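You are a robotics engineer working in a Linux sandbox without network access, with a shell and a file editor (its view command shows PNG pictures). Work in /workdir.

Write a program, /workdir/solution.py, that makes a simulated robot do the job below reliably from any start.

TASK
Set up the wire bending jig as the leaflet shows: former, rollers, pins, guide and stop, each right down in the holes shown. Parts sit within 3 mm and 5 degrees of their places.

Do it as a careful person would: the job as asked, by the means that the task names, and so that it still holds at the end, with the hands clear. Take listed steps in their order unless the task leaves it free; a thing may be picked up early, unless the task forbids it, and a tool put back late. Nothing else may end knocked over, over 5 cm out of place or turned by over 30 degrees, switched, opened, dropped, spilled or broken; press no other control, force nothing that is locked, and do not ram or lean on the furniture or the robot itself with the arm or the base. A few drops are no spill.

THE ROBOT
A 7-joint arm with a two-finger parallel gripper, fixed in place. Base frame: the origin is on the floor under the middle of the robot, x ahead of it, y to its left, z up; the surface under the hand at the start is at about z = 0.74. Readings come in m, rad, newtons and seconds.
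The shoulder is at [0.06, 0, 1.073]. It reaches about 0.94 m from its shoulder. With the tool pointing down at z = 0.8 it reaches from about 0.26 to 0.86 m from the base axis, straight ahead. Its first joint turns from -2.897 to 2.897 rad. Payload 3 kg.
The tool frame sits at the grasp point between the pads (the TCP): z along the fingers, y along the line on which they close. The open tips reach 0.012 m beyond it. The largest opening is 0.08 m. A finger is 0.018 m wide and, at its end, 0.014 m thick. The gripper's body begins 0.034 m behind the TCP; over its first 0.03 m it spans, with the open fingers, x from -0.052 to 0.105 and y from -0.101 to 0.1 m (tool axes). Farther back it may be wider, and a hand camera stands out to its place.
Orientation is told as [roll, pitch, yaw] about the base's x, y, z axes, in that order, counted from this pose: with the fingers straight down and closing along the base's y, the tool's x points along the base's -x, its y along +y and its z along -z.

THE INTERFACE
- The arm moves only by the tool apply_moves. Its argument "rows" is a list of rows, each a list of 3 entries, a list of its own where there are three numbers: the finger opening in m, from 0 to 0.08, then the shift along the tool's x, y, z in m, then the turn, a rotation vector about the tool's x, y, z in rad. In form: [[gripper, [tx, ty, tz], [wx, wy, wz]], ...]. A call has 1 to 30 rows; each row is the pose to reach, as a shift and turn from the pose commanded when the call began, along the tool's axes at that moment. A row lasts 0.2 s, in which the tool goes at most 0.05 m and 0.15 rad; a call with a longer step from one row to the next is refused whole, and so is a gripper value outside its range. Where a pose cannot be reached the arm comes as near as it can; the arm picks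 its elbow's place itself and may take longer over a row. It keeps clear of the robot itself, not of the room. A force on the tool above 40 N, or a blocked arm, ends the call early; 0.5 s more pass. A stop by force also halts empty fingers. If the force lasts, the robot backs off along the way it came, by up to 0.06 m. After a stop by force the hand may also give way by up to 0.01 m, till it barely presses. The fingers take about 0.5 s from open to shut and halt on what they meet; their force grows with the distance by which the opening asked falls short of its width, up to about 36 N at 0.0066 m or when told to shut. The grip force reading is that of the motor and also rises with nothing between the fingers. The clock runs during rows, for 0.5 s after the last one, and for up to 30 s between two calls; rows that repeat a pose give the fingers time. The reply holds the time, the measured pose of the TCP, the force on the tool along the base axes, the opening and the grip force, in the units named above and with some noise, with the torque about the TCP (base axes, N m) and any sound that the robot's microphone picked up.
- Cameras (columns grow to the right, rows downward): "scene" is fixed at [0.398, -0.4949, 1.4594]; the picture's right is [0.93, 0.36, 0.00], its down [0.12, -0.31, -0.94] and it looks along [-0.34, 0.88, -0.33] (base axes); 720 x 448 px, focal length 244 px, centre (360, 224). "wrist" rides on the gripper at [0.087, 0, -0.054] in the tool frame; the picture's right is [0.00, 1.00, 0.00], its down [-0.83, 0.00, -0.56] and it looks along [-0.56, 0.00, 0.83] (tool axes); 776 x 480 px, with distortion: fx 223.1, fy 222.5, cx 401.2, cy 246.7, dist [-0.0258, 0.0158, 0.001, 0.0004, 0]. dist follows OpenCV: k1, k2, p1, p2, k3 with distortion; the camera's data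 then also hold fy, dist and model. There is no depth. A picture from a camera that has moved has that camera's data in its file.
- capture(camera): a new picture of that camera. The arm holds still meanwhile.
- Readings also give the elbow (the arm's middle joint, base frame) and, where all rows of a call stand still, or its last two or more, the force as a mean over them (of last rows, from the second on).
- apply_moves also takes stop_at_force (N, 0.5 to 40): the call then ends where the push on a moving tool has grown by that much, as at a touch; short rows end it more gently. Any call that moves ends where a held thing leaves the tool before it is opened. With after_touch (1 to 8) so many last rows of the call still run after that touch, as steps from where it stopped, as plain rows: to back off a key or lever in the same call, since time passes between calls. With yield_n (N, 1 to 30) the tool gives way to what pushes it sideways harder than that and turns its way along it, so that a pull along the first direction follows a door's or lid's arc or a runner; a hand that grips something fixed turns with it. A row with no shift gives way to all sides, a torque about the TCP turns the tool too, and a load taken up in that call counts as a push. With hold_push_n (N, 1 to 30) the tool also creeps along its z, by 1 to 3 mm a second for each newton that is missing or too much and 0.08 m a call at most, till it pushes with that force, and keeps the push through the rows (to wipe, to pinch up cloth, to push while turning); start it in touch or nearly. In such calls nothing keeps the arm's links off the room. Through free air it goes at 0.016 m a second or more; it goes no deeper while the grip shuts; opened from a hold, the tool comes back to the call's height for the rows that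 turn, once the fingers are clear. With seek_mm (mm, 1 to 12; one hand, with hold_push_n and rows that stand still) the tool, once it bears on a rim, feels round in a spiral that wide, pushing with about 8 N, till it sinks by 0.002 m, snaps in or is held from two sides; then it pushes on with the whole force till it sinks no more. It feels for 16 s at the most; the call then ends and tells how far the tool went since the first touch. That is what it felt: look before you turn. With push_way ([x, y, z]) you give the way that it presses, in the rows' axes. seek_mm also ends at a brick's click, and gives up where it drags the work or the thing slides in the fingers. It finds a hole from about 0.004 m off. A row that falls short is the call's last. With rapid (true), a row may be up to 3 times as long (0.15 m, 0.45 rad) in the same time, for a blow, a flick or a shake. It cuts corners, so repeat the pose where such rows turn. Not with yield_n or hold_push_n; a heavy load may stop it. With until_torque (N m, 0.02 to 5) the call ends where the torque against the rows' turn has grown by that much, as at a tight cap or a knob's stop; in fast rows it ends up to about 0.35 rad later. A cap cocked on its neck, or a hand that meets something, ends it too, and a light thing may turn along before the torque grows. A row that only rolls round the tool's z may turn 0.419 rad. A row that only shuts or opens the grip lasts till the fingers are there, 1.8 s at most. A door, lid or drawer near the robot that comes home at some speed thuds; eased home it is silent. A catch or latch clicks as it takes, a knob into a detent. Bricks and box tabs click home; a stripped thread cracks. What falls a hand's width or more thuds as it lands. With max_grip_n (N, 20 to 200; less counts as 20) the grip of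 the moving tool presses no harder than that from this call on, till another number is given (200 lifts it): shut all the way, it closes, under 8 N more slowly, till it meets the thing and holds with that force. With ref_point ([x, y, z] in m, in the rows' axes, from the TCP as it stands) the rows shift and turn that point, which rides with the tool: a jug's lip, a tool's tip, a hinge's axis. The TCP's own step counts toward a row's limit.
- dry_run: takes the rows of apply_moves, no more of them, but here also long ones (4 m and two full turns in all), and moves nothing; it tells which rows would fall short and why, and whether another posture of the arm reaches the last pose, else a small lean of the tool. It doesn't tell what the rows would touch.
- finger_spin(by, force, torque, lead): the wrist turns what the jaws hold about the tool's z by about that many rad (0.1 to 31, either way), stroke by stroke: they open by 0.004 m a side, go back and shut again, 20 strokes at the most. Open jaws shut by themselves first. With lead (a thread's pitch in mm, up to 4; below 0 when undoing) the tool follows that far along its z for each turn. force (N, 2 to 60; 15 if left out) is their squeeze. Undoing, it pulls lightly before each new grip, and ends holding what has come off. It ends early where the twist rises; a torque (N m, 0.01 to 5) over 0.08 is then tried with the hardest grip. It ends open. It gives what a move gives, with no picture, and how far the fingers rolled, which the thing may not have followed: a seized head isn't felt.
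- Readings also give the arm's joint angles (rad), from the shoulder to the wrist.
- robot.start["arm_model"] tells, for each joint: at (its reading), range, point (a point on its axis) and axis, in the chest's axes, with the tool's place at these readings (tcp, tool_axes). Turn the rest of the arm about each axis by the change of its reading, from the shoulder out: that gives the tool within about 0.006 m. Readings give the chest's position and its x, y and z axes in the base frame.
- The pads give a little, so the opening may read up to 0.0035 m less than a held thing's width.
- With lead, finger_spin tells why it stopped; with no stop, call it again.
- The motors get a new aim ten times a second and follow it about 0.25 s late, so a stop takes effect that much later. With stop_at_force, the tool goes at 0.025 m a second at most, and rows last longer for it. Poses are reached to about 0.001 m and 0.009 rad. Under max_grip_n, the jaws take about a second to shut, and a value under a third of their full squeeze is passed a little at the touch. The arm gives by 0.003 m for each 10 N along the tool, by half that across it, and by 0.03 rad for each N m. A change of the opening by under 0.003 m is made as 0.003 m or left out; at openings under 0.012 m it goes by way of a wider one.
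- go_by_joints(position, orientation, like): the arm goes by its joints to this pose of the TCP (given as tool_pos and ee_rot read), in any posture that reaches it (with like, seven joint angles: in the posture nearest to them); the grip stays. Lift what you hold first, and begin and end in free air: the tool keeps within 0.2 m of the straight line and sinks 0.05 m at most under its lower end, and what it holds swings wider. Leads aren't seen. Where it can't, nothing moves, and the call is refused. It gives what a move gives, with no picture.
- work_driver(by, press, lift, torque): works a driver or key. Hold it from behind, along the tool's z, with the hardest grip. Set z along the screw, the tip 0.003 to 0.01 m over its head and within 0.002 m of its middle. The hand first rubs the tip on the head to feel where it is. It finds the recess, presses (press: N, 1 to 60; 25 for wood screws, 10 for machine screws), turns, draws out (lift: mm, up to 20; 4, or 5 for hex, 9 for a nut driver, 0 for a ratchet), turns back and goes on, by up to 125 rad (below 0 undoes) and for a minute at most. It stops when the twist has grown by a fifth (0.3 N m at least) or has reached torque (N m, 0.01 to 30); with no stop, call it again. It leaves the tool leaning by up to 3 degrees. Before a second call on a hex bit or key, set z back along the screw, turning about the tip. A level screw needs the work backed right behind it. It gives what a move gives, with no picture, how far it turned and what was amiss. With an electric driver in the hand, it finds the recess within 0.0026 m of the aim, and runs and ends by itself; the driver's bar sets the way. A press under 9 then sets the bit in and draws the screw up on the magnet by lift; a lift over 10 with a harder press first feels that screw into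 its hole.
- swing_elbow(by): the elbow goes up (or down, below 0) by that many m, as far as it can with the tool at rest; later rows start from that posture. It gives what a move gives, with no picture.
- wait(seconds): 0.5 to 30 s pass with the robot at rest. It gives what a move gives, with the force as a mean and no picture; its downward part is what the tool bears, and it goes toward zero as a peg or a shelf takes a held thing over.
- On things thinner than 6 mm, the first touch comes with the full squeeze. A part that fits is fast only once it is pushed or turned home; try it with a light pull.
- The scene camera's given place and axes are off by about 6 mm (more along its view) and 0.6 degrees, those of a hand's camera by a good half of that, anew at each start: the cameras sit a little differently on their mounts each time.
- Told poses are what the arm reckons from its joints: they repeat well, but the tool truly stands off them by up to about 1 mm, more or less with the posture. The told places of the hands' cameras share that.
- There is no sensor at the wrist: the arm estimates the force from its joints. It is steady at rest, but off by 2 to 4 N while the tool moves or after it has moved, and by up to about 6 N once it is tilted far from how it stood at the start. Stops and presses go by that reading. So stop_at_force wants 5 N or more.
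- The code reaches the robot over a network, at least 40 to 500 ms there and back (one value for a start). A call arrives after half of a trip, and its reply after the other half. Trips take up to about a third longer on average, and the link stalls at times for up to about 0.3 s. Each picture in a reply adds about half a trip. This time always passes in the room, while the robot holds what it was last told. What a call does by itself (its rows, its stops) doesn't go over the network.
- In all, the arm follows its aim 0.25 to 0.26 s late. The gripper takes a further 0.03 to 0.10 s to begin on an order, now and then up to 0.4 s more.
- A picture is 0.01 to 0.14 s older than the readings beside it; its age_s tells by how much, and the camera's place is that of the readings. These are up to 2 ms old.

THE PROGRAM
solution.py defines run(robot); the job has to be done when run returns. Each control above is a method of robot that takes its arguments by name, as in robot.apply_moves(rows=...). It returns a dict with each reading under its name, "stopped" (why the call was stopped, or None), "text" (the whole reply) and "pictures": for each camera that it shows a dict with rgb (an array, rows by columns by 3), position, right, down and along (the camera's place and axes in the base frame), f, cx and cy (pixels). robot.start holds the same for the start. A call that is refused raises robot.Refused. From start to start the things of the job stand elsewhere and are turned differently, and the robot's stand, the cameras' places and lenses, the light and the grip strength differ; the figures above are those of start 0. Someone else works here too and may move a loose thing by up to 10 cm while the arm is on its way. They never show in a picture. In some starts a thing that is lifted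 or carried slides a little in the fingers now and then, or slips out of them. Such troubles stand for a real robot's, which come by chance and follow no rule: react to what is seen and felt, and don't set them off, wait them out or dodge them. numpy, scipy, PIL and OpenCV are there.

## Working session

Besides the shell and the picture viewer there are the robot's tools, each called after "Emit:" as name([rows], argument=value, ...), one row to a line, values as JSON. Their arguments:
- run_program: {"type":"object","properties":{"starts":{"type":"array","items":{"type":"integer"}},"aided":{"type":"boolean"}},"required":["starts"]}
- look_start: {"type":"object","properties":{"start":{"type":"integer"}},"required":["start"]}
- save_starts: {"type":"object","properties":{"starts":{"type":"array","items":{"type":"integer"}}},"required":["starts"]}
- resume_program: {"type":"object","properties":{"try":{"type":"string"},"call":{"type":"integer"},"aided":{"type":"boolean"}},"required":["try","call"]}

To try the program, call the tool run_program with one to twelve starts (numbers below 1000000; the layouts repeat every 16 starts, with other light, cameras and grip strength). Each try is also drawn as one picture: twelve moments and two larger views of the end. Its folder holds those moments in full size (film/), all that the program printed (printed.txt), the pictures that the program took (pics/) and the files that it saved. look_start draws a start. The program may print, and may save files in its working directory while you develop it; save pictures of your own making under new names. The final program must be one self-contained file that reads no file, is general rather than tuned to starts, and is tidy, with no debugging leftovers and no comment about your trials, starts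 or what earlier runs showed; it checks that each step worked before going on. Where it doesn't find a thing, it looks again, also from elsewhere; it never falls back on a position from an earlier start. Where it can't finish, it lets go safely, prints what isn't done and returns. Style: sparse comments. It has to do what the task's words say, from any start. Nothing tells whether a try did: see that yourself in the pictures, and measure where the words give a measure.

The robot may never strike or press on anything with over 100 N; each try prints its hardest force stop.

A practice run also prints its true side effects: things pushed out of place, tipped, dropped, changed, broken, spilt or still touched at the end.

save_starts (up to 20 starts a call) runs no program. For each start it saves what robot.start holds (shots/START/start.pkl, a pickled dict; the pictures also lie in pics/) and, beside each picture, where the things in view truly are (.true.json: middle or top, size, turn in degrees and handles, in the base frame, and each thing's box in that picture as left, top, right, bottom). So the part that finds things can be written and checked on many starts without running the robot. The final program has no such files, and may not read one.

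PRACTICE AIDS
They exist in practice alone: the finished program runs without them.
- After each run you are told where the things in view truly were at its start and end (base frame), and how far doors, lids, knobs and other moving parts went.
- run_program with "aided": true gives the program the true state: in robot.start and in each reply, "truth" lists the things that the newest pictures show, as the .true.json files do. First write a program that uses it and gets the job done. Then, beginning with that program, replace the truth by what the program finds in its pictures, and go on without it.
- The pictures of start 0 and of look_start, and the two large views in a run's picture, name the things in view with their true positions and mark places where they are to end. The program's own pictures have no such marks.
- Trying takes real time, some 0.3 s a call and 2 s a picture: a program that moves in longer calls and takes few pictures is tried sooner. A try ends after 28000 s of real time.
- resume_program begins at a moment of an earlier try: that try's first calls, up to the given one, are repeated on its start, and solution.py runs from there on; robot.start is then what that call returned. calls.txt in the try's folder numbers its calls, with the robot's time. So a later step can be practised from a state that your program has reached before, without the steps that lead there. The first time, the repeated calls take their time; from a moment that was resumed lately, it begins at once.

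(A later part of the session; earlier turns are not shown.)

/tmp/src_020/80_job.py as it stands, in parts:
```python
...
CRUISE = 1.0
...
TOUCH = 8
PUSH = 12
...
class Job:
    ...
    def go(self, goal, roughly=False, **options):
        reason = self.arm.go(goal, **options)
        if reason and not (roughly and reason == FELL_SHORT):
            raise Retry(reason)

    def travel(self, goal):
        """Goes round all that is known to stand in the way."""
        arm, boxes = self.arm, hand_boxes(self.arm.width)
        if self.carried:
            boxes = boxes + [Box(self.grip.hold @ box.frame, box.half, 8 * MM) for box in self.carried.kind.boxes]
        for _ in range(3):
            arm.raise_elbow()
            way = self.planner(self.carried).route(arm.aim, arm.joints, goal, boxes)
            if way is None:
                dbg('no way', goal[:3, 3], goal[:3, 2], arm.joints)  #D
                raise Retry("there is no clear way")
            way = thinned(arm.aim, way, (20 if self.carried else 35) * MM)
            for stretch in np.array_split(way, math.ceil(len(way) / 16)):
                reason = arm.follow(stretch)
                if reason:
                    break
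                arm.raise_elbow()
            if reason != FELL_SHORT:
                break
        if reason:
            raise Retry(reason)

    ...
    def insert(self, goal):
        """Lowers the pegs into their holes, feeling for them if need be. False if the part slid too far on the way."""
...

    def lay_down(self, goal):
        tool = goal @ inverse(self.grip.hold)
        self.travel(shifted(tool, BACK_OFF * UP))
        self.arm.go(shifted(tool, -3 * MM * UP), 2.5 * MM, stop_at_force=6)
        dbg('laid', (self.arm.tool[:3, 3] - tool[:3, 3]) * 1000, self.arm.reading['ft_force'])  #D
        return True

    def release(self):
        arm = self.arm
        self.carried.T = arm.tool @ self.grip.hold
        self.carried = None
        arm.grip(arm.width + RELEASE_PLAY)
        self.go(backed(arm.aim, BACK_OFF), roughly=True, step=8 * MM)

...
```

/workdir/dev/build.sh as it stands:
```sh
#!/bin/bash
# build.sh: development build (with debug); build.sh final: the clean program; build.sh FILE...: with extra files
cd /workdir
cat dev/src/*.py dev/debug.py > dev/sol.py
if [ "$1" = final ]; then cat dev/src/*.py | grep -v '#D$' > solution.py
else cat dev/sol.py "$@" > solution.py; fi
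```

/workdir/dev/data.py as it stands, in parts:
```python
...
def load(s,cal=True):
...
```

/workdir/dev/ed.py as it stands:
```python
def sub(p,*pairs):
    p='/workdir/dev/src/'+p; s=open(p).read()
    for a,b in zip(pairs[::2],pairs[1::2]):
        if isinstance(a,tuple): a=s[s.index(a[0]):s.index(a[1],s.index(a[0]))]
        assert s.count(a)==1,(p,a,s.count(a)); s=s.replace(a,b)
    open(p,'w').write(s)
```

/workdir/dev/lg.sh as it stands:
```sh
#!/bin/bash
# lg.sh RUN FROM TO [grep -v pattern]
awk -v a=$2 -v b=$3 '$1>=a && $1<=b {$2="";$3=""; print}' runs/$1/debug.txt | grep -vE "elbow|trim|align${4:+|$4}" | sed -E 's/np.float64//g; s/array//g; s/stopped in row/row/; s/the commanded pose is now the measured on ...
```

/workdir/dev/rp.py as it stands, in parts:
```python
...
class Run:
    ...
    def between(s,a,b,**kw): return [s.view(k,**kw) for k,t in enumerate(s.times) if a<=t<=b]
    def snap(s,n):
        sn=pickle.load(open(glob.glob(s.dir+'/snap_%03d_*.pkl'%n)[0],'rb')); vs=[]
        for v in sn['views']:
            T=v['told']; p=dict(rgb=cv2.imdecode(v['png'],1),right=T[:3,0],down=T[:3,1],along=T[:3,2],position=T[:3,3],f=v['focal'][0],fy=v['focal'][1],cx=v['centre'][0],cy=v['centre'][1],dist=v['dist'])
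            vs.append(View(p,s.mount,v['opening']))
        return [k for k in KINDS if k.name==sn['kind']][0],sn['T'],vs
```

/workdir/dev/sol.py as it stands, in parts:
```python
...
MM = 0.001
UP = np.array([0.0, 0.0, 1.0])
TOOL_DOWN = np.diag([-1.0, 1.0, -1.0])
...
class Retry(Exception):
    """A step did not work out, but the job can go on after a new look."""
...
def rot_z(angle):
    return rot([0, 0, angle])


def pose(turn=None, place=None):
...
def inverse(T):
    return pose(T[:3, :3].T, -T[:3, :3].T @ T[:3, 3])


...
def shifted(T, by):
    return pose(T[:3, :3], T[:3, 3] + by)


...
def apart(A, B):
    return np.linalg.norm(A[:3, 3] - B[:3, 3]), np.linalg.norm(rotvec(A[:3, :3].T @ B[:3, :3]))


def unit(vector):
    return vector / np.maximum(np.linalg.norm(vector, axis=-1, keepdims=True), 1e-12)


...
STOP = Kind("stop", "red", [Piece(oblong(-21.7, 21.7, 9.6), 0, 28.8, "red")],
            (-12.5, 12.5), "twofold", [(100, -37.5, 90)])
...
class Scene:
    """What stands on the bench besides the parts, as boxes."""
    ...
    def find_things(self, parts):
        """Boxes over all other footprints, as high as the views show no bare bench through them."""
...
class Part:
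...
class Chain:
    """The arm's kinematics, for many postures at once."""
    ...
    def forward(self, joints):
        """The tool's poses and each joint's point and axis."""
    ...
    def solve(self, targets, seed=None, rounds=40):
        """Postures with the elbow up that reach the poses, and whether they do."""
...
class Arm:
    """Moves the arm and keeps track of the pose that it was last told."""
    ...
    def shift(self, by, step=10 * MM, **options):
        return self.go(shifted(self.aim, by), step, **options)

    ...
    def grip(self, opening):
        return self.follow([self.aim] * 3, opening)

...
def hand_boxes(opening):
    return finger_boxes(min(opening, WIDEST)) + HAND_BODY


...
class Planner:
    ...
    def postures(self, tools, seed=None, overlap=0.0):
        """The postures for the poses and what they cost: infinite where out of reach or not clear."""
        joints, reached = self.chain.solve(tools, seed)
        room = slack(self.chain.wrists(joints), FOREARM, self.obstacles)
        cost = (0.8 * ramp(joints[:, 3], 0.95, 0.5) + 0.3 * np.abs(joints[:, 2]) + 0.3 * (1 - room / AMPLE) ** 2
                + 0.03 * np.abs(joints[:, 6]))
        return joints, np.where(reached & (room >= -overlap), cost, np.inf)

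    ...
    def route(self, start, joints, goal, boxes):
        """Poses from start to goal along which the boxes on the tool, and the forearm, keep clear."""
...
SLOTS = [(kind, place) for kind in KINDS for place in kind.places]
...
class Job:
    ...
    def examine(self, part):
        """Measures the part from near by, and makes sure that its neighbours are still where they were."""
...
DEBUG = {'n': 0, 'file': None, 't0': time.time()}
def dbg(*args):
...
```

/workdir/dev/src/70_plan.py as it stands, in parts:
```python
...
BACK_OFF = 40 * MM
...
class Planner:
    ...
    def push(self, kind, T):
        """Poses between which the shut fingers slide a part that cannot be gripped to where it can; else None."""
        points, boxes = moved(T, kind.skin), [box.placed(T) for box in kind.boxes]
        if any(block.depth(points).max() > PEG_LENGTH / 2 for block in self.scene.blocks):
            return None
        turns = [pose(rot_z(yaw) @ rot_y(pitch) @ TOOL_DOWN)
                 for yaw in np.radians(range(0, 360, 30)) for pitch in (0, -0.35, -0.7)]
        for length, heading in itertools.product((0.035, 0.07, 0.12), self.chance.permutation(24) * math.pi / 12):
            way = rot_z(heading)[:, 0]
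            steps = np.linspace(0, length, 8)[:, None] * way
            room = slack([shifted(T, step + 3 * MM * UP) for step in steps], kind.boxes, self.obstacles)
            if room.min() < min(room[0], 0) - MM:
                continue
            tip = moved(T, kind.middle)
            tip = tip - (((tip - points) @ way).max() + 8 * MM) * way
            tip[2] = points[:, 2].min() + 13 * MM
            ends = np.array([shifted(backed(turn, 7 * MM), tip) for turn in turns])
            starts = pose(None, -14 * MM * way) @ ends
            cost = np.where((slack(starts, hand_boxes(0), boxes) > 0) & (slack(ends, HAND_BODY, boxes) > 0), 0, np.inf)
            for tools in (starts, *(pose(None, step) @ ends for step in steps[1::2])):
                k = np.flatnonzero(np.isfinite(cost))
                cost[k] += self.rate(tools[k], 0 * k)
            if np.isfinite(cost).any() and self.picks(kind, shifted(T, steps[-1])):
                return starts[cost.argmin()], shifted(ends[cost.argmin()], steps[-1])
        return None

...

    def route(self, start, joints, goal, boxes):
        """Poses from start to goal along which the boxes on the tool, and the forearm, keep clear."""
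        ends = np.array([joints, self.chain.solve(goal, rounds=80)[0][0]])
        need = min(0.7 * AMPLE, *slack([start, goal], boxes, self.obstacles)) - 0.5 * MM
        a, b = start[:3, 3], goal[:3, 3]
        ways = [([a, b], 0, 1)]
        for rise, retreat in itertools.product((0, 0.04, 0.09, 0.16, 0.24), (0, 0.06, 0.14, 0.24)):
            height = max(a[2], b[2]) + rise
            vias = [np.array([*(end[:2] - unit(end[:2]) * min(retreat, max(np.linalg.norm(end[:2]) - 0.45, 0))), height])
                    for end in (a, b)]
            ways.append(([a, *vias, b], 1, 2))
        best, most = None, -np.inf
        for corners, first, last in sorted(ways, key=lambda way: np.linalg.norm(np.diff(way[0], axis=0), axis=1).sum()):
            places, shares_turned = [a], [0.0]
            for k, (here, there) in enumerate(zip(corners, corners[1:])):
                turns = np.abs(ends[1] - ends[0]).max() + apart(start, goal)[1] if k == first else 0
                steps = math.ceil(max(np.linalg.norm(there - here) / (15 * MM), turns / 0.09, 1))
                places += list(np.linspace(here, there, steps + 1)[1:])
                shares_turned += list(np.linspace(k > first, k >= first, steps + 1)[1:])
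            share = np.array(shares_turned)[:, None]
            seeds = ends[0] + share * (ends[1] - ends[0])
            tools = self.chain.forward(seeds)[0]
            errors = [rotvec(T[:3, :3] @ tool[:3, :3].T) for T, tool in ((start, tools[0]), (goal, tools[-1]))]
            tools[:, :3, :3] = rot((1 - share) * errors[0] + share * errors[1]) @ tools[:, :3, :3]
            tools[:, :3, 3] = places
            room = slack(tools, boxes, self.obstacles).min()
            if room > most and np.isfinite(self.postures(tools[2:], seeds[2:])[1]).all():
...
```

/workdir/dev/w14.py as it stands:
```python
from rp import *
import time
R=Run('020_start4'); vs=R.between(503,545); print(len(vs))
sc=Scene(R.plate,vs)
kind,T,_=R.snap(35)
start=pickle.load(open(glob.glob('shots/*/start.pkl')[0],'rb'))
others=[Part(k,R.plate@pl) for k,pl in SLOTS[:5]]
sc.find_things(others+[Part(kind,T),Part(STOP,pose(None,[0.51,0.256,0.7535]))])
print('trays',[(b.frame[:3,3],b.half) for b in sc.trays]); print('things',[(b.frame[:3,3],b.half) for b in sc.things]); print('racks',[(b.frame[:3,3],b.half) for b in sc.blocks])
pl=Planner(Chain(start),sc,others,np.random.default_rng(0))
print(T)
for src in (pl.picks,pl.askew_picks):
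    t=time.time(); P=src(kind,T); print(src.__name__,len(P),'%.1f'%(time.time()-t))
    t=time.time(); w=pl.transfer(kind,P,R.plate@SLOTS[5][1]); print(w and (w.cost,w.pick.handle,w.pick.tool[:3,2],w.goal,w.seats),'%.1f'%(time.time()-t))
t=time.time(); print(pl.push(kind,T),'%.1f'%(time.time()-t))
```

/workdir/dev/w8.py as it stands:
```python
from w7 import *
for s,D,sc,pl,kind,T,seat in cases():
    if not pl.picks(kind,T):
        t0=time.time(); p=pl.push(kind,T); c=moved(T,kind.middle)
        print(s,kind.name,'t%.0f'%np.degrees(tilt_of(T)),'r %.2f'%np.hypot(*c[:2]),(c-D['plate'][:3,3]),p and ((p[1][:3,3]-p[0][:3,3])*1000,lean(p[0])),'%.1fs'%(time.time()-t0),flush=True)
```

Emit:
run_program(starts=[4,1,7,9,12,15])

```text
start 4: the program ran to its end; ended at 1915 s after 993 calls; force stops 0; side effects: none; picture: runs/021_start4/film.png
truly, at the start (base frame, m): bow former middle [0.785, 0.36, 0.768], turned -90.0 degrees; brass roller middle [0.847, 0.249, 0.764], turned 86.0 degrees; brass roller middle [0.766, 0.296, 0.761], turned -21.0 degrees; bending pin middle [0.673, 0.299, 0.758], turned 33.0 degrees; bending pin middle [0.665, 0.208, 0.768], turned -90.0 degrees; wire guide middle [0.718, 0.426, 0.761], turned 152.0 degrees; stop block middle [0.511, 0.257, 0.761], turned -154.0 degrees; feeder cone middle [0.645, -0.285, 0.757], turned -90.0 degrees; mesh tube middle [0.755, -0.285, 0.795], turned -90.0 degrees
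truly, at the end (base frame, m): bow former middle [0.725, -0.021, 0.77], turned -90.0 degrees; brass roller middle [0.775, -0.063, 0.77], turned 65.0 degrees; brass roller middle [0.675, -0.063, 0.77], turned -55.0 degrees; bending pin middle [0.7, -0.113, 0.77], turned -59.0 degrees; bending pin middle [0.75, -0.113, 0.77], turned -129.0 degrees; wire guide middle [0.763, -0.163, 0.767], turned -180.0 degrees; stop block middle [0.687, -0.188, 0.767], turned -180.0 degrees; feeder cone middle [0.645, -0.285, 0.757], turned -90.0 degrees; mesh tube middle [0.755, -0.285, 0.795], turned -90.0 degrees
Looking again: stopped in row 13: the held thing left the tool; the commanded pose is
Looking again: stopped in row 6: the held thing left the tool; the commanded pose is 
Looking again: forced nudge
Looking again: stopped in row 9: the held thing left the tool; the commanded pose is 
Looking again: stopped in row 11: the held thing left the tool; the commanded pose is
Looking again: stopped in row 10: the held thing left the tool; the commanded pose is
Looking again: the guide is not where it was
Looking again: the guide is not where it was
Looking again: forced nudge
The jig is set up.

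start 1: the program ran to its end; ended at 938 s after 533 calls; force stops 0; side effects: none; picture: runs/021_start1/film.png
truly, at the start (base frame, m): bow former middle [0.735, 0.21, 0.768], turned -90.0 degrees; brass roller middle [0.817, 0.115, 0.758], turned 151.0 degrees; brass roller middle [0.712, -0.005, 0.755], turned 178.0 degrees; bending pin middle [0.523, 0.143, 0.764], turned 67.0 degrees; bending pin middle [0.531, 0.031, 0.764], turned -11.0 degrees; wire guide middle [0.691, 0.146, 0.758], turned 3.0 degrees; stop block middle [0.847, 0.28, 0.761], turned 177.0 degrees; wing nut middle [0.445, 0.551, 0.937], turned -90.0 degrees; scrap tray middle [0.56, 0.405, 0.752], turned -90.0 degrees
truly, at the end (base frame, m): bow former middle [0.675, -0.171, 0.77], turned -90.0 degrees; brass roller middle [0.625, -0.213, 0.77], turned -160.0 degrees; brass roller middle [0.725, -0.213, 0.77], turned -96.0 degrees; bending pin middle [0.65, -0.263, 0.77], turned 28.0 degrees; bending pin middle [0.7, -0.263, 0.77], turned 25.0 degrees; wire guide middle [0.712, -0.313, 0.767], turned 180.0 degrees; stop block middle [0.638, -0.338, 0.767], turned 0.0 degrees; feeder cone middle [0.595, -0.435, 0.757], turned -90.0 degrees; mesh tube middle [0.705, -0.435, 0.795], turned -90.0 degrees
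Looking again: forced nudge
Looking again: forced nudge
Looking again: forced nudge
Looking again: forced nudge
The jig is set up.

start 7: the program ran to its end; ended at 2171 s after 1403 calls; force stops 0; side effects: none; picture: runs/021_start7/film.png
truly, at the start (base frame, m): bow former middle [0.685, 0.41, 0.768], turned -90.0 degrees; brass roller middle [0.7, 0.286, 0.768], turned -90.0 degrees; brass roller middle [0.661, 0.343, 0.763], turned 52.0 degrees; bending pin middle [0.409, 0.362, 0.764], turned -119.0 degrees; bending pin middle [0.603, 0.23, 0.764], turned -19.0 degrees; wire guide middle [0.622, 0.479, 0.761], turned -146.0 degrees; stop block middle [0.734, 0.52, 0.761], turned 112.0 degrees
truly, at the end (base frame, m): bow former middle [0.625, 0.029, 0.77], turned -89.0 degrees; brass roller middle [0.675, -0.013, 0.77], turned -126.0 degrees; brass roller middle [0.575, -0.013, 0.77], turned -34.0 degrees; bending pin middle [0.6, -0.063, 0.77], turned 45.0 degrees; bending pin middle [0.65, -0.063, 0.77], turned -54.0 degrees; wire guide middle [0.663, -0.113, 0.767], turned 180.0 degrees; stop block middle [0.768, 0.534, 0.75], turned 116.0 degrees; wing nut middle [0.395, 0.751, 0.937], turned -90.0 degrees; scrap tray middle [0.51, 0.605, 0.752], turned -90.0 degrees; door rail middle [0.395, 0.84, 0.916], turned -90.0 degrees; rusty mesh middle [0.395, 0.84, 0.84], turned -90.0 degrees; hutch door frame middle [0.386, 0.84, 0.841], turned -90.0 degrees; wing nut middle [0.395, 0.929, 0.937], turned -90.0 degrees
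Looking again: forced nudge
Looking again: forced nudge
Looking again: forced nudge
Looking again: the stop could not be gripped where it lay
Looking again: the stop could not be gripped where it lay
Looking again: the stop could not be gripped where it lay
Looking again: the stop could not be gripped where it lay
Looking again: the stop could not be gripped where it lay
Looking again: the stop could not be gripped where it lay
Looking again: the stop could not be gripped where it lay
Looking again: the stop could not be gripped where it lay
Looking again: the stop could not be gripped where it lay
Looking again: the stop could not be gripped where it lay
Looking again: the stop could not be gripped where it lay
Looking again: the stop could not be gripped where it lay
Looking again: the stop could not be gripped where it lay
Looking again: the stop could not be gripped where it lay
Looking again: the stop could not be gripped where it lay
Looking again: the stop could not be gripped where it lay
Looking again: the stop could not be gripped where it lay
Looking again: the stop could not be gripped where it lay
Looking again: the stop could not be gripped where it lay
Looking again: the stop could not be gripped where it lay
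Looking again: the stop could not be gripped where it lay
Looking again: the stop could not be gripped where it lay
Looking again: the stop could not be gripped where it lay
Looking again: the stop could not be gripped where it lay
Looking again: the stop could not be gripped where it lay
Looking again: the stop could not be gripped where it lay
Looking again: the stop could not be gripped where it lay
Looking again: the stop could not be gripped where it lay
Looking again: the stop could not be gripped where it lay
Not done: stop

start 9: the program ran to its end; ended at 1062 s after 549 calls; force stops 0; side effects: none; picture: runs/021_start9/film.png
truly, at the start (base frame, m): bow former middle [0.735, 0.31, 0.768], turned -90.0 degrees; brass roller middle [0.701, 0.074, 0.764], turned -113.0 degrees; brass roller middle [0.645, 0.245, 0.763], turned -172.0 degrees; bending pin middle [0.573, 0.241, 0.764], turned -6.0 degrees; bending pin middle [0.501, -0.02, 0.764], turned 101.0 degrees; wire guide middle [0.66, 0.305, 0.765], turned -90.0 degrees; stop block middle [0.533, 0.177, 0.75], turned 67.0 degrees; feeder cone middle [0.595, -0.335, 0.757], turned -90.0 degrees
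truly, at the end (base frame, m): bow former middle [0.675, -0.071, 0.77], turned -89.0 degrees; brass roller middle [0.625, -0.113, 0.77], turned 18.0 degrees; brass roller middle [0.725, -0.113, 0.77], turned 88.0 degrees; bending pin middle [0.65, -0.163, 0.77], turned -43.0 degrees; bending pin middle [0.7, -0.163, 0.77], turned 177.0 degrees; wire guide middle [0.713, -0.213, 0.767], turned -180.0 degrees; stop block middle [0.638, -0.238, 0.767], turned 0.0 degrees; feeder cone middle [0.595, -0.335, 0.757], turned -90.0 degrees; mesh tube middle [0.705, -0.335, 0.795], turned -90.0 degrees
Looking again: forced nudge
Looking again: forced nudge
Looking again: forced nudge
Looking again: forced nudge
The jig is set up.

start 12: the program ran to its end; ended at 1256 s after 701 calls; force stops 0; side effects: none; picture: runs/021_start12/film.png
truly, at the start (base frame, m): bow former middle [0.712, 0.372, 0.764], turned 55.0 degrees; brass roller middle [0.693, 0.192, 0.76], turned -38.0 degrees; brass roller middle [0.628, 0.195, 0.763], turned -127.0 degrees; bending pin middle [0.469, 0.207, 0.764], turned 33.0 degrees; bending pin middle [0.434, 0.091, 0.764], turned -46.0 degrees; wire guide middle [0.61, 0.255, 0.765], turned -90.0 degrees; stop block middle [0.561, 0.198, 0.765], turned -35.0 degrees
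truly, at the end (base frame, m): bow former middle [0.625, -0.121, 0.77], turned -90.0 degrees; brass roller middle [0.575, -0.163, 0.77], turned 179.0 degrees; brass roller middle [0.675, -0.163, 0.77], turned 133.0 degrees; bending pin middle [0.6, -0.213, 0.77], turned 16.0 degrees; bending pin middle [0.65, -0.213, 0.77], turned -101.0 degrees; wire guide middle [0.663, -0.263, 0.767], turned 180.0 degrees; stop block middle [0.377, 0.283, 0.75], turned -95.0 degrees; scrap tray middle [0.51, 0.455, 0.752], turned -90.0 degrees; wing nut middle [0.395, 0.601, 0.937], turned -90.0 degrees; door rail middle [0.395, 0.69, 0.916], turned -90.0 degrees; rusty mesh middle [0.395, 0.69, 0.84], turned -90.0 degrees
ded pose is 
Looking again: forced nudge
Looking again: forced nudge
Looking again: stopped in row 5: the held thing left the tool; the commanded pose is 
Looking again: stopped in row 14: the held thing left the tool; the commanded pose is
Looking again: stopped in row 12: the held thing left the tool; the commanded pose is
Looking again: stopped in row 10: the held thing left the tool; the commanded pose is
Looking again: there is no clear way
Looking again: there is no clear way
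Looking again: there is no clear way
Looking again: there is no clear way
Looking again: there is no clear way
Looking again: there is no clear way
Looking again: there is no clear way
Looking again: there is no clear way
Looking again: there is no clear way
Looking again: there is no clear way
Looking again: there is no clear way
Looking again: there is no clear way
Looking again: there is no clear way
Looking again: there is no clear way
Looking again: there is no clear way
Looking again: there is no clear way
Looking again: there is no clear way
Looking again: there is no clear way
Looking again: there is no clear way
Looking again: there is no clear way
Looking again: there is no clear way
Looking again: there is no clear way
Looking again: there is no clear way
Looking again: there is no clear way
Looking again: there is no clear way
Looking again: there is no clear way
Looking again: there is no clear way
Looking again: there is no clear way
Looking again: there is no clear way
Looking again: there is no clear way
Looking again: there is no clear way
Looking again: there is no clear way
Looking again: there is no clear way
Looking again: there is no clear way
Looking again: there is no clear way
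Looking again: there is no clear way
Looking again: there is no clear way
Looking again: there is no clear way
Looking again: there is no clear way
Looking again: there is no clear way
Looking again: there is no clear way
Looking again: there is no clear way
Looking again: there is no clear way
Looking again: there is no clear way
Looking again: there is no clear way
Looking again: there is no clear way
Looking again: there is no clear way
Looking again: there is no clear way
Looking again: there is no clear way
Looking again: there is no clear way
Looking again: there is no clear way
Looking again: there is no clear way
Looking again: there is no clear way
Looking again: there is no clear way
Looking again: there is no clear way
Looking again: there is no clear way
Not done: stop

start 15: the program ran to its end; ended at 1662 s after 760 calls; force stops 0; side effects: none; picture: runs/021_start15/film.png
truly, at the start (base frame, m): bow former middle [0.735, 0.26, 0.768], turned -90.0 degrees; brass roller middle [0.75, 0.136, 0.768], turned -90.0 degrees; brass roller middle [0.713, -0.004, 0.764], turned -9.0 degrees; bending pin middle [0.59, 0.074, 0.764], turned -136.0 degrees; bending pin middle [0.605, 0.015, 0.764], turned 29.0 degrees; wire guide middle [0.657, 0.192, 0.758], turned 3.0 degrees; stop block middle [0.418, 0.018, 0.761], turned 46.0 degrees; scrap tray middle [0.56, 0.455, 0.752], turned -90.0 degrees
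truly, at the end (base frame, m): bow former middle [0.675, -0.121, 0.77], turned -89.0 degrees; brass roller middle [0.625, -0.163, 0.77], turned -86.0 degrees; brass roller middle [0.725, -0.163, 0.77], turned 12.0 degrees; bending pin middle [0.7, -0.213, 0.77], turned -162.0 degrees; bending pin middle [0.65, -0.213, 0.77], turned -123.0 degrees; wire guide middle [0.713, -0.263, 0.767], turned 0.0 degrees; stop block middle [0.638, -0.288, 0.767], turned -180.0 degrees; feeder cone middle [0.595, -0.385, 0.757], turned -90.0 degrees; mesh tube middle [0.705, -0.385, 0.795], turned -90.0 degrees
Looking again: forced nudge
Looking again: stopped in row 7: the held thing left the tool; the commanded pose is 
Looking again: forced nudge
Looking again: forced nudge
Looking again: stopped in row 7: the held thing left the tool; the commanded pose is 
Looking again: stopped in row 13: the held thing left the tool; the commanded pose is
Looking again: stopped in row 7: the held thing left the tool; the commanded pose is 
Looking again: forced nudge
Looking again: stopped in row 11: the held thing left the tool; the commanded pose is
The jig is set up.
```

```bash
cd /workdir; W=230 dev/lg.sh 021_start12 1000 1300 "sight" | head -48; echo; grep -n "" runs/021_start12/calls.txt | tail -22 | cut -c1-200
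```

```text
1009.8 examine stop fit 0.89 (([464.921, 213.812, 768.989]), 'tilt 180.0')
1009.8 PLAN stop picks cost 11.81 (0, 10, None, 'y', 19.2, 0.3) z [0.444 -0.231 -0.866] goal [0.467 -0.003 0.761] tilt 90 False z [-0.866 0. -0.5 ]
1019.5 last look agree 0.74 fit 0.91 [0.018 -0.121 0.023]
1025.7 closed None width 19.8/19.2 45.0 [1.3, 1.3, 2.1] [-0.043 0.004 0.09 ]
1028.3 hand score 2.31 fit 0.92 [0.175 -0.007 0.328] [-0. 0. -0.] width 19.8
1033.1 off ((0.0011855578293830855), (0.0055898036455423105)) row 14: the held thing left t
1033.1 RETRY row 14: the held thing left the tool; 
1062.9 survey [('stop', [0.388, 0.068, 0.755], 180)]
1079.2 examine stop fit 0.88 (([388.758, 67.394, 769.154]), 'tilt 180.0')
1079.2 PLAN stop picks cost 16.61 (0, 10, None, 'y', 19.2, 0.3) z [-0.456 0.206 -0.866] goal [0.42 0.262 0.761] tilt 90 False z [-0.75 -0.433 -0.5 ]
1086.1 last look agree 0.74 fit 0.90 [0.08 0.291 0.015]
1092.2 closed None width 19.8/19.2 45.5 [1.1, 0.3, 2.7] [0.121 -0.286 0.133]
1094.8 hand score 2.35 fit 0.92 [0.316 0. 0.568] [-0. 0. 0.] width 19.8
1102.7 off ((0.02473573141131179), (0.0038327206696140105)) row 12: the held thing left t
1102.7 RETRY row 12: the held thing left the tool; 
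1133.4 survey [('stop', [0.376, 0.282, 0.75], 90)]
1157.5 examine stop fit 0.92 (([389.966, 280.881, 749.489]), 'tilt 90.0')
1157.5 PLAN stop picks cost 9.87 (0, 18, 0, 'x', 43.4, 0.05) z [0.498 -0.05 -0.866] goal [0.453 -0.006 0.753] tilt 0 False z [-0.866 0. -0.5 ]
1166.2 last look agree 0.65 fit 0.92 [0.629 -0.225 0.309]
1172.4 closed None width 43.7/43.4 45.1 [0.2, -1.8, 0.7] [0.011 -0.079 0.118]
1174.8 off ((0.0006188442399550622), (0.003059714994250384)) row 10: the held thing left t
1174.8 RETRY row 10: the held thing left the tool; 
1178.0 no way [0.42 -0.288 1. ] [0. 0. -1.] [2.039 0.546 -1.274 2.698 -1.079 -0.094 2.086]
1178.0 RETRY there is no clear way
1179.3 no way [0.42 -0.288 1. ] [0. 0. -1.] [2.037 0.543 -1.272 2.698 -1.079 -0.093 2.084]
1179.3 RETRY there is no clear way
1180.6 no way [0.42 -0.288 1. ] [0. 0. -1.] [2.037 0.543 -1.272 2.698 -1.079 -0.093 2.084]
1180.6 RETRY there is no clear way
1181.9 no way [0.42 -0.288 1. ] [0. 0. -1.] [2.037 0.543 -1.272 2.698 -1.079 -0.093 2.084]
1181.9 RETRY there is no clear way
1183.2 no way [0.42 -0.288 1. ] [0. 0. -1.] [2.037 0.543 -1.272 2.698 -1.079 -0.093 2.084]
1183.2 RETRY there is no clear way
1184.4 no way [0.42 -0.288 1. ] [0. 0. -1.] [2.037 0.543 -1.272 2.698 -1.079 -0.093 2.084]
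1184.4 RETRY there is no clear way
1185.7 no way [0.42 -0.288 1. ] [0. 0. -1.] [2.037 0.543 -1.272 2.698 -1.079 -0.093 2.084]
1185.7 RETRY there is no clear way
1187.0 no way [0.42 -0.288 1. ] [0. 0. -1.] [2.037 0.543 -1.272 2.698 -1.079 -0.093 2.084]
1187.0 RETRY there is no clear way
1188.3 no way [0.42 -0.288 1. ] [0. 0. -1.] [2.037 0.543 -1.272 2.698 -1.079 -0.093 2.084]
1188.3 RETRY there is no clear way
1189.5 no way [0.42 -0.288 1. ] [0. 0. -1.] [2.037 0.543 -1.272 2.698 -1.079 -0.093 2.084]
1189.5 RETRY there is no clear way
1190.8 no way [0.42 -0.288 1. ] [0. 0. -1.] [2.037 0.543 -1.272 2.698 -1.079 -0.093 2.084]
1190.8 RETRY there is no clear way
1192.1 no way [0.42 -0.288 1. ] [0. 0. -1.] [2.037 0.543 -1.272 2.698 -1.079 -0.093 2.084]
1192.1 RETRY there is no clear way
1193.4 no way [0.42 -0.288 1. ] [0. 0. -1.] [2.037 0.543 -1.272 2.698 -1.079 -0.093 2.084]
1193.4 RETRY there is no clear way

680:680 1228.3 s swing_elbow
681:681 1229.6 s swing_elbow
682:682 1230.9 s swing_elbow
683:683 1232.2 s swing_elbow
684:684 1233.5 s swing_elbow
685:685 1234.8 s swing_elbow
686:686 1236.0 s swing_elbow
687:687 1237.3 s swing_elbow
688:688 1238.6 s swing_elbow
689:689 1239.9 s swing_elbow
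690:690 1241.2 s swing_elbow
691:691 1242.5 s swing_elbow
692:692 1243.8 s swing_elbow
693:693 1245.1 s swing_elbow
694:694 1246.4 s swing_elbow
695:695 1247.7 s swing_elbow
696:696 1249.0 s swing_elbow
697:697 1250.2 s swing_elbow
698:698 1252.5 s apply_moves
699:699 1253.9 s swing_elbow
700:700 1255.4 s apply_moves
701:701 1256.4 s swing_elbow
```

View /workdir/runs/021_start12/film.png

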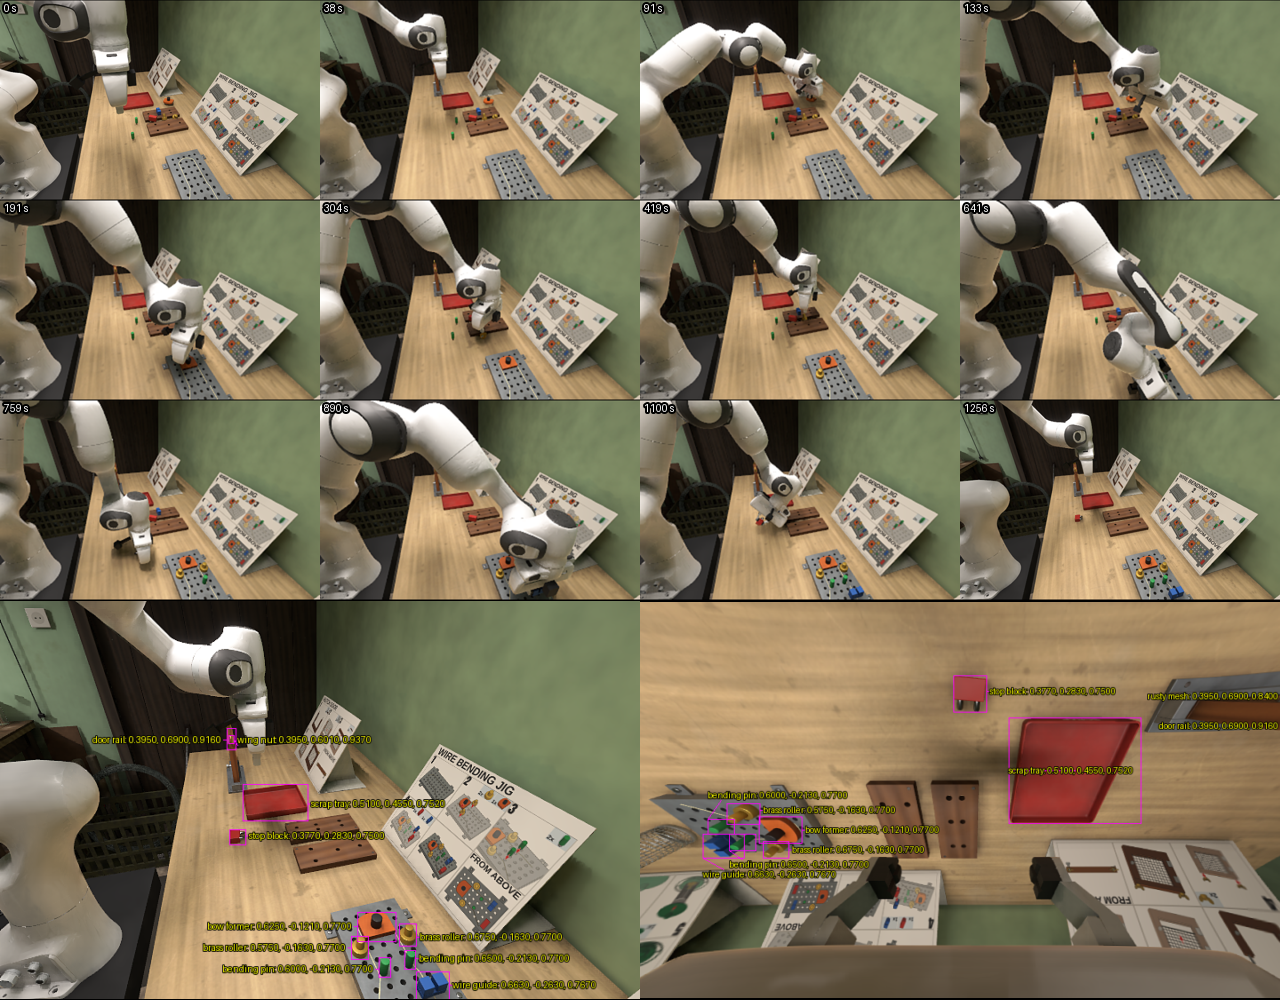

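```bash
cd /workdir; W=200 dev/lg.sh 021_start4 850 1750 "sight|lag|  off" | cut -c1-200 | head -90
```

```text
875.5 examine guide fit 0.87 (([518.932, -184.977, 749.521]), 'tilt 90.0')
875.5 PLAN guide picks cost 5.68 (0, 18, 0, 'x', 43.4, 0.05) z [0.381 0.664 -0.643] goal [0.674 -0.15 0.76 ] tilt 0 True z [0.643 -0.001 -0.766]
889.2 last look agree 0.53 fit 0.93 [0.546 0.671 0.062]
895.8 closed None width 44.0/43.4 23.7 [-2.8, -2.7, 2.5] [0.008 -0.08 -0.096]
898.5 hand score 2.19 fit 0.94 [-2.306 0.003 1.515] [0. -0. 0.] width 44.0
901.4 RETRY row 9: the held thing left the tool; 
949.4 examine guide fit 0.86 (([545.281, -224.29 , 770.091]), 'tilt 180.0')
949.4 survey [('stop', [0.51, 0.256, 0.768], 0), ('guide', [0.545, -0.224, 0.756], 180)]
974.3 examine guide fit 0.80 (([545.655, -224.013, 768.221]), 'tilt 180.0')
974.3 PLAN guide picks cost 21.59 (0, 10, None, 'y', 19.2, 0.3) z [0.304 -0.397 -0.866] goal [0.557 0.087 0.761] tilt 90 False z [-0.866 0. -0.5 ]
987.4 last look agree 0.75 fit 0.85 [-0.374 -0.306 -0.004]
993.8 closed None width 20.0/19.2 23.2 [-0.2, -1.9, 1.4] [0.347 -0.381 -0.215]
996.6 hand score 2.24 fit 0.90 [0.134 0.015 0.224] [-0. 0. 0.] width 19.8
1005.6 RETRY row 11: the held thing left the tool; 
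1053.1 examine guide fit 0.61 (([546.934, 7.959, 770.351]), 'tilt 154.5')
1053.1 survey [('stop', [0.51, 0.256, 0.768], 0)]
1107.6 examine guide fit 0.87 (([564.829, 14.137, 752.869]), 'tilt 98.4')
1107.6 survey [('stop', [0.51, 0.256, 0.768], 0), ('guide', [0.552, 0.009, 0.751], 98)]
1127.5 examine guide fit 0.87 (([565.257, 13.699, 749.498]), 'tilt 90.0')
1127.5 PLAN guide picks cost 11.91 (0, 25, 0, 'x', 43.4, 0.2) z [0.402 0.13 -0.906] goal [0.423 0.351 0.753] tilt 0 False z [-0.785 -0.453 -0.423]
1137.4 last look agree 0.62 fit 0.88 [0.564 0.395 0.265]
1143.8 closed None width 43.8/43.4 23.1 [-0.7, -1.8, 2.8] [-0.13 0.298 -0.128]
1146.6 hand score 1.72 fit 0.69 [-0.326 0.005 -0.682] [0. -0. -0.] width 43.8
1162.4 laid [-0.442 0.805 0.416] [1.1, 0.1, -1.9]
1185.7 examine guide fit 0.90 (([421.506, 350.724, 753.76 ]), 'tilt 0.0')
1185.7 PLAN guide picks cost 0.14 (0, 18, 0, 'x', 43.4, 0.05) z [0. 0. -1.] goal [0.762 -0.163 0.76 ] tilt 0 True z [0. 0. -1.]
1196.2 last look agree 0.66 fit 0.92 [0.065 0.377 -0.039]
1202.6 closed None width 44.0/43.4 23.3 [-0.6, -1.0, 2.6] [-0.061 0.107 -0.021]
1205.3 hand score 2.32 fit 0.89 [-0.037 0.044 -0.124] [-0. 0. 0.] width 44.0
1212.6 RETRY row 10: the held thing left the tool; 
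1263.2 examine guide fit 0.87 (([612.094, 93.042, 751.064]), 'tilt 90.0')
1263.2 survey [('stop', [0.51, 0.256, 0.769], 0), ('guide', [0.625, 0.087, 0.751], 90)]
1283.1 examine guide fit 0.81 (([612.671, 93.348, 747.619]), 'tilt 81.8')
1283.1 PLAN guide picks cost 15.90 (0, 25, 0, 'x', 43.4, 0.2) z [-0.325 0.181 -0.928] goal [0.429 0.345 0.753] tilt 0 False z [-0. -0.866 -0.5 ]
1292.9 last look agree 0.00 fit 0.00 [0. 0. 0.]
1292.9 RETRY the guide is not where it was
1344.9 examine guide fit 0.85 (([701.048, 131.375, 750.32 ]), 'tilt 90.0')
1344.9 survey [('stop', [0.51, 0.256, 0.768], 0), ('guide', [0.714, 0.127, 0.75], 90)]
1362.8 examine guide fit 0.86 (([702.073, 131.79 , 749.042]), 'tilt 90.0')
1362.8 PLAN guide picks cost 17.85 (0, 18, 0, 'x', 43.4, 0.05) z [-0.472 0.166 -0.866] goal [0.543 0.087 0.753] tilt 0 False z [-0.866 0. -0.5 ]
1371.8 last look agree 0.22 fit 0.69 [-0.151 0.041 0.064]
1378.2 closed None width 44.0/43.4 23.0 [0.2, -0.3, 1.1] [-0.319 0.433 -0.893]
1380.9 hand score 2.34 fit 0.90 [-0.77 0.022 -1.374] [-0. 0. -0.] width 44.0
1395.6 laid [-0.327 0.121 29.914] [0.4, 0.1, -0.8]
1423.5 examine guide fit -0.08 (([488.629, 107.768, 777.055]), 'tilt 82.7')
1423.5 RETRY the guide is not where it was
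1455.6 survey [('stop', [0.51, 0.256, 0.768], 0), ('guide', [0.492, 0.124, 0.751], 90)]
1477.1 examine guide fit 0.87 (([497.953, 112.14 , 749.539]), 'tilt 90.0')
1477.1 PLAN guide picks cost 14.08 (0, 18, 0, 'x', 43.4, 0.05) z [0.318 -0.697 -0.643] goal [0.674 -0.15 0.76 ] tilt 0 True z [0.643 -0.001 -0.766]
1491.3 last look agree 0.40 fit 0.93 [0.531 -0.81 0.062]
1497.7 closed None width 44.0/43.4 23.5 [-0.4, -1.3, 1.4] [0.131 -0.001 -0.215]
1500.4 hand score 1.93 fit 0.83 [0.579 -0.006 -0.52 ] [0. -0. -0.] width 44.0
1512.0 hand score 2.51 fit 0.92 [-5.314 0.046 2.291] [0. 0. 0.] width 44.0
1520.0 hand score 2.65 fit 0.92 [-0.016 0.023 0.017] [0. 0. 0.] width 44.0
1525.4 insert guide row 8: the force on [0.67 -0.038 13.884] [-1.7, -1.8, 3.7]
1531.3 SEEK [4.27 0.062 -0.416] [-2.2, -2.7, 3.1] row 5: it sank and bears again, or is held from two sides; 
1560.1 examine stop fit 0.97 (([510.012, 256.503, 754.051]), 'tilt 0.0')
1560.1 FORCED stop [0.51 0.257 0.768] tilt 0 (([0.527, 0.228, 0.761]), ([0.502, 0.27 , 0.761]), ([0., 0., -1.]))
1572.1 nudged [0.815 -0.432 -0.451] None
1574.3 RETRY forced nudge
1605.6 survey [('guide', [0.674, -0.15, 0.775], 0), ('stop', [0.485, 0.301, 0.75], 90)]
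1629.4 examine stop fit 0.95 (([492.125, 289.195, 750.397]), 'tilt 90.0')
1629.4 PLAN stop picks cost 5.67 (0, 25, 0, 'x', 43.4, 0.2) z [0.383 -0.663 -0.643] goal [0.543 0.087 0.753] tilt 0 False z [-0.643 0. -0.766]
1642.0 last look agree 0.67 fit 0.93 [0.241 -0.143 0.042]
1648.4 closed None width 44.0/43.4 23.1 [0.1, -0.7, 0.1] [-0.612 0.21 -0.447]
1651.1 hand score 2.41 fit 0.95 [-0.14 0.002 -0.181] [-0. -0. -0.] width 44.0
1663.4 laid [0.943 -0.604 0.567] [1.2, 0.2, -0.1]
1688.3 examine stop fit 0.96 (([543.119, 86.521, 754.059]), 'tilt 0.0')
1688.3 PLAN stop picks cost 0.30 (0, 18, 0, 'x', 43.4, 0.05) z [-0. -0. -1.] goal [0.687 -0.188 0.76 ] tilt 0 True z [0. 0. -1.]
1695.9 last look agree 0.81 fit 0.90 [0.309 -0.02 -0.002]
1702.3 closed None width 44.0/43.4 23.7 [0.9, -0.6, 1.1] [-0.115 -0.198 -0.157]
1705.1 hand score 1.75 fit 0.70 [-0.009 0.002 -2.526] [-0. 0. 0.] width 44.0
1716.8 hand score 1.92 fit 0.75 [-0.009 -0. 0.032] [-0. 0. 0.] width 44.0
1723.6 insert stop row 16: the force o [0.112 1.108 2.089] [0.0, 1.4, 3.2]
1731.2 SEEK [0.012 1.208 1.989] [-0.3, 0.2, 0.3] row 5: it sank and bears again, or is held from two sides; 
1734.8 sits stop agree 0.69 fit 0.90 [-0.032 -0.134 -0.673] tilt 0.1
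```

```bash
cd /workdir; cat > dev/w16.py <<'E'
from rp import *
import time
R=Run('021_start12'); vs=R.between(1103,1133); print(len(vs))
sc=Scene(R.plate,vs)
start=pickle.load(open(glob.glob('shots/*/start.pkl')[0],'rb'))
others=[Part(k,R.plate@pl) for k,pl in SLOTS[:6]]+[Part(STOP,R.snap(int(sorted(glob.glob(R.dir+'/snap_*examine.pkl'))[-1].split('_')[-2]))[1])]
sc.find_things(others)
ch=Chain(start); print(ch.low,ch.high)
pl=Planner(ch,sc,others,np.random.default_rng(0))
q=np.array([2.037,0.543,-1.272,2.698,-1.079,-0.093,2.084]); S=ch.forward(q[None])[0][0]; print(S)
for dz in (0,0.02,0.05,0.1,0.18): print(dz, pl.postures(shifted(S,dz*UP)[None],q[None]))
t=time.time(); w=pl.route(S,q,pose(TOOL_DOWN,[0.42,-0.288,1]),hand_boxes(0)); print(w and len(w),time.time()-t)
E
python dev/w16.py
```

```text
8
[-2.8623 -1.7279 -2.8623  0.1047 -2.8623 -0.576  -3.6477] [2.8623 1.7279 2.8623 3.0369 2.8623 3.1241 2.0769]
[[-0.8609  0.1007  0.4987  0.371 ]
 [ 0.0863  0.9949 -0.0518  0.282 ]
 [-0.5014 -0.0016 -0.8652  0.8271]
 [ 0.      0.      0.      1.    ]]
0 (array([[ 2.0921,  0.5619, -1.2414,  2.7739, -0.5924, -0.1257,  1.6769]]), array([0.4227]))
0.02 (array([[ 2.1902,  0.4906, -1.3617,  2.7849, -0.6453, -0.0577,  1.6769]]), array([0.4588]))
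0.05 (array([[ 2.4035,  0.3846, -1.604 ,  2.7934, -0.7257,  0.0597,  1.6769]]), array([inf]))
0.1 (array([[ 2.7623,  0.5621, -1.7295,  2.8339,  0.3915,  0.1949,  0.7925]]), array([inf]))
0.18 (array([[ 2.7623,  1.2806, -1.7976,  2.7038,  1.1429,  0.8849,  0.1968]]), array([inf]))
None 0.33265209197998047
```

```bash
cd /workdir; python - <<'E'
import sys; sys.path.insert(0,'dev')
from ed import sub
sub('70_plan.py',
'''    def route(self, start, joints, goal, boxes):
        """Poses from start to goal along which the boxes on the tool, and the forearm, keep clear."""
''','''    def route(self, start, joints, goal, boxes):
        """A clear way from start to goal, if need be through an easy pose over one of them; else None."""
        way = self.leg(start, joints, goal, boxes)
        for rise, end in itertools.product((0.18, 0.3), (start, goal)) if way is None else []:
            turn = rot_z(math.atan2(end[1, 3], end[0, 3]))
            easy = pose(turn @ TOOL_DOWN, turn @ [0.58, 0, self.scene.level + rise])
            there = self.leg(start, joints, easy, boxes)
            onward = there and self.leg(easy, self.chain.solve(easy)[0][0], goal, boxes)
            if onward:
                return there + onward
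        return way

    def leg(self, start, joints, goal, boxes):
        """Poses from start to goal along which the boxes on the tool, and the forearm, keep clear."""
''',
'ways = [([a, b], 0, 1)]','ways = [([a, b], 0)]',
'ways.append(([a, *vias, b], 1, 2))','ways.append(([a, *vias, b], 1))',
'for corners, first, last in sorted','for corners, turning in sorted',
'apart(start, goal)[1] if k == first else 0','apart(start, goal)[1] if k == turning else 0',
'np.linspace(k > first, k >= first, steps + 1)','np.linspace(k > turning, k >= turning, steps + 1)',
'''        for length, heading in itertools.product((0.035, 0.07, 0.12), self.chance.permutation(24) * math.pi / 12):
            way = rot_z(heading)[:, 0]
''','''        inward = -unit(T[:3, 3] * [1, 1, 0])
        for length, aside in itertools.product((0.035, 0.07, 0.12), sorted(self.chance.uniform(-3, 3, 30), key=abs)):
            way = rot_z(aside) @ inward
''')
sub('80_job.py',
'''                raise Retry("there is no clear way")
''','''                if arm.aim[2, 3] < CRUISE:
                    arm.shift(30 * MM * UP, stop_at_force=PUSH)
                raise Retry("there is no clear way")
''',
('    def lay_down(self, goal):','    def release(self):'),'''    def lay_down(self, goal):
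        """Lowers the part till it bears. A stop well above the bench counts only if it comes again."""
        arm, tool = self.arm, goal @ inverse(self.grip.hold)
        self.travel(shifted(tool, BACK_OFF * UP))
        for force in (6, TOUCH, PUSH):
            arm.go(shifted(tool, -3 * MM * UP), 2.5 * MM, stop_at_force=force)
            dbg('laid', (self.arm.tool[:3, 3] - tool[:3, 3]) * 1000, self.arm.reading['ft_force'])  #D
            if arm.tool[2, 3] < tool[2, 3] + 4 * MM:
                break
        return True

''')
E
bash dev/build.sh; python dev/w16.py | tail -1; python dev/w14.py | tail -3; python dev/w8.py
```

```text
77 0.364532470703125
askew_picks 0 1.1
None 0.0
None 0.8
17 guide t0 r 0.77 [-0.01 -0.16  0.01] None 0.1s
17 stop t180 r 0.79 [ 0.1   0.08 -0.01] (array([ 0.49, 49.  ,  0.  ]), ' 0(-180,cam+0.0)') 0.2s
18 roller t111 r 0.76 [ 0.11  0.12 -0.01] None 4.9s
19 former t90 r 0.76 [ 0.09 -0.16  0.01] None 0.3s
19 former t117 r 0.78 [0.16 0.13 0.01] None 0.3s
21 guide t90 r 0.87 [ 0.11 -0.19  0.  ] None 0.4s
23 roller t180 r 0.65 [-0.   -0.14 -0.  ] None 0.2s
25 guide t0 r 0.88 [ 0.14 -0.17  0.01] None 0.3s
28 pin t180 r 0.69 [-0.01 -0.14 -0.  ] None 0.3s
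29 roller t111 r 0.73 [0.06 0.07 0.01] (array([ 48.17, -68.81,   0.  ]), ' 0(-180,cam+0.0)') 1.1s
30 pin t0 r 0.74 [ 0.02 -0.15  0.01] None 0.2s
```

```bash
cd /workdir; cat > dev/x4.py <<'E'


DEBUG['limit'] = 3500
_follow = Arm.follow
_travel = Job.travel
FUZZ = {'armed': False, 'left': 4, 'rng': None}


def travel(self, goal):
    if FUZZ['rng'] is None:
        FUZZ['rng'] = np.random.default_rng(int(self.plate[0, 3] * 1e7) % 100000)
    FUZZ['armed'] = bool(self.carried) and FUZZ['left'] > 0 and FUZZ['rng'].random() < 0.45
    try:
        return _travel(self, goal)
    finally:
        FUZZ['armed'] = False


def follow(self, poses, opening=None, **options):
    if FUZZ['armed'] and FUZZ['rng'].random() < 0.6:
        FUZZ['armed'] = False
        FUZZ['left'] -= 1
        _follow(self, list(poses)[:FUZZ['rng'].integers(1, len(poses) + 1)])
        dbg('FORCED DROP', self.tool[:3, 3], self.tool[:3, 2])
        _follow(self, [self.aim] * 3, self.width + 0.012)
        _follow(self, [self.aim] * 5, 0)
        return 'forced drop'
    return _follow(self, poses, opening, **options)


Job.travel, Arm.follow = travel, follow
E
bash dev/build.sh dev/x4.py
```

```text
(no output)
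```

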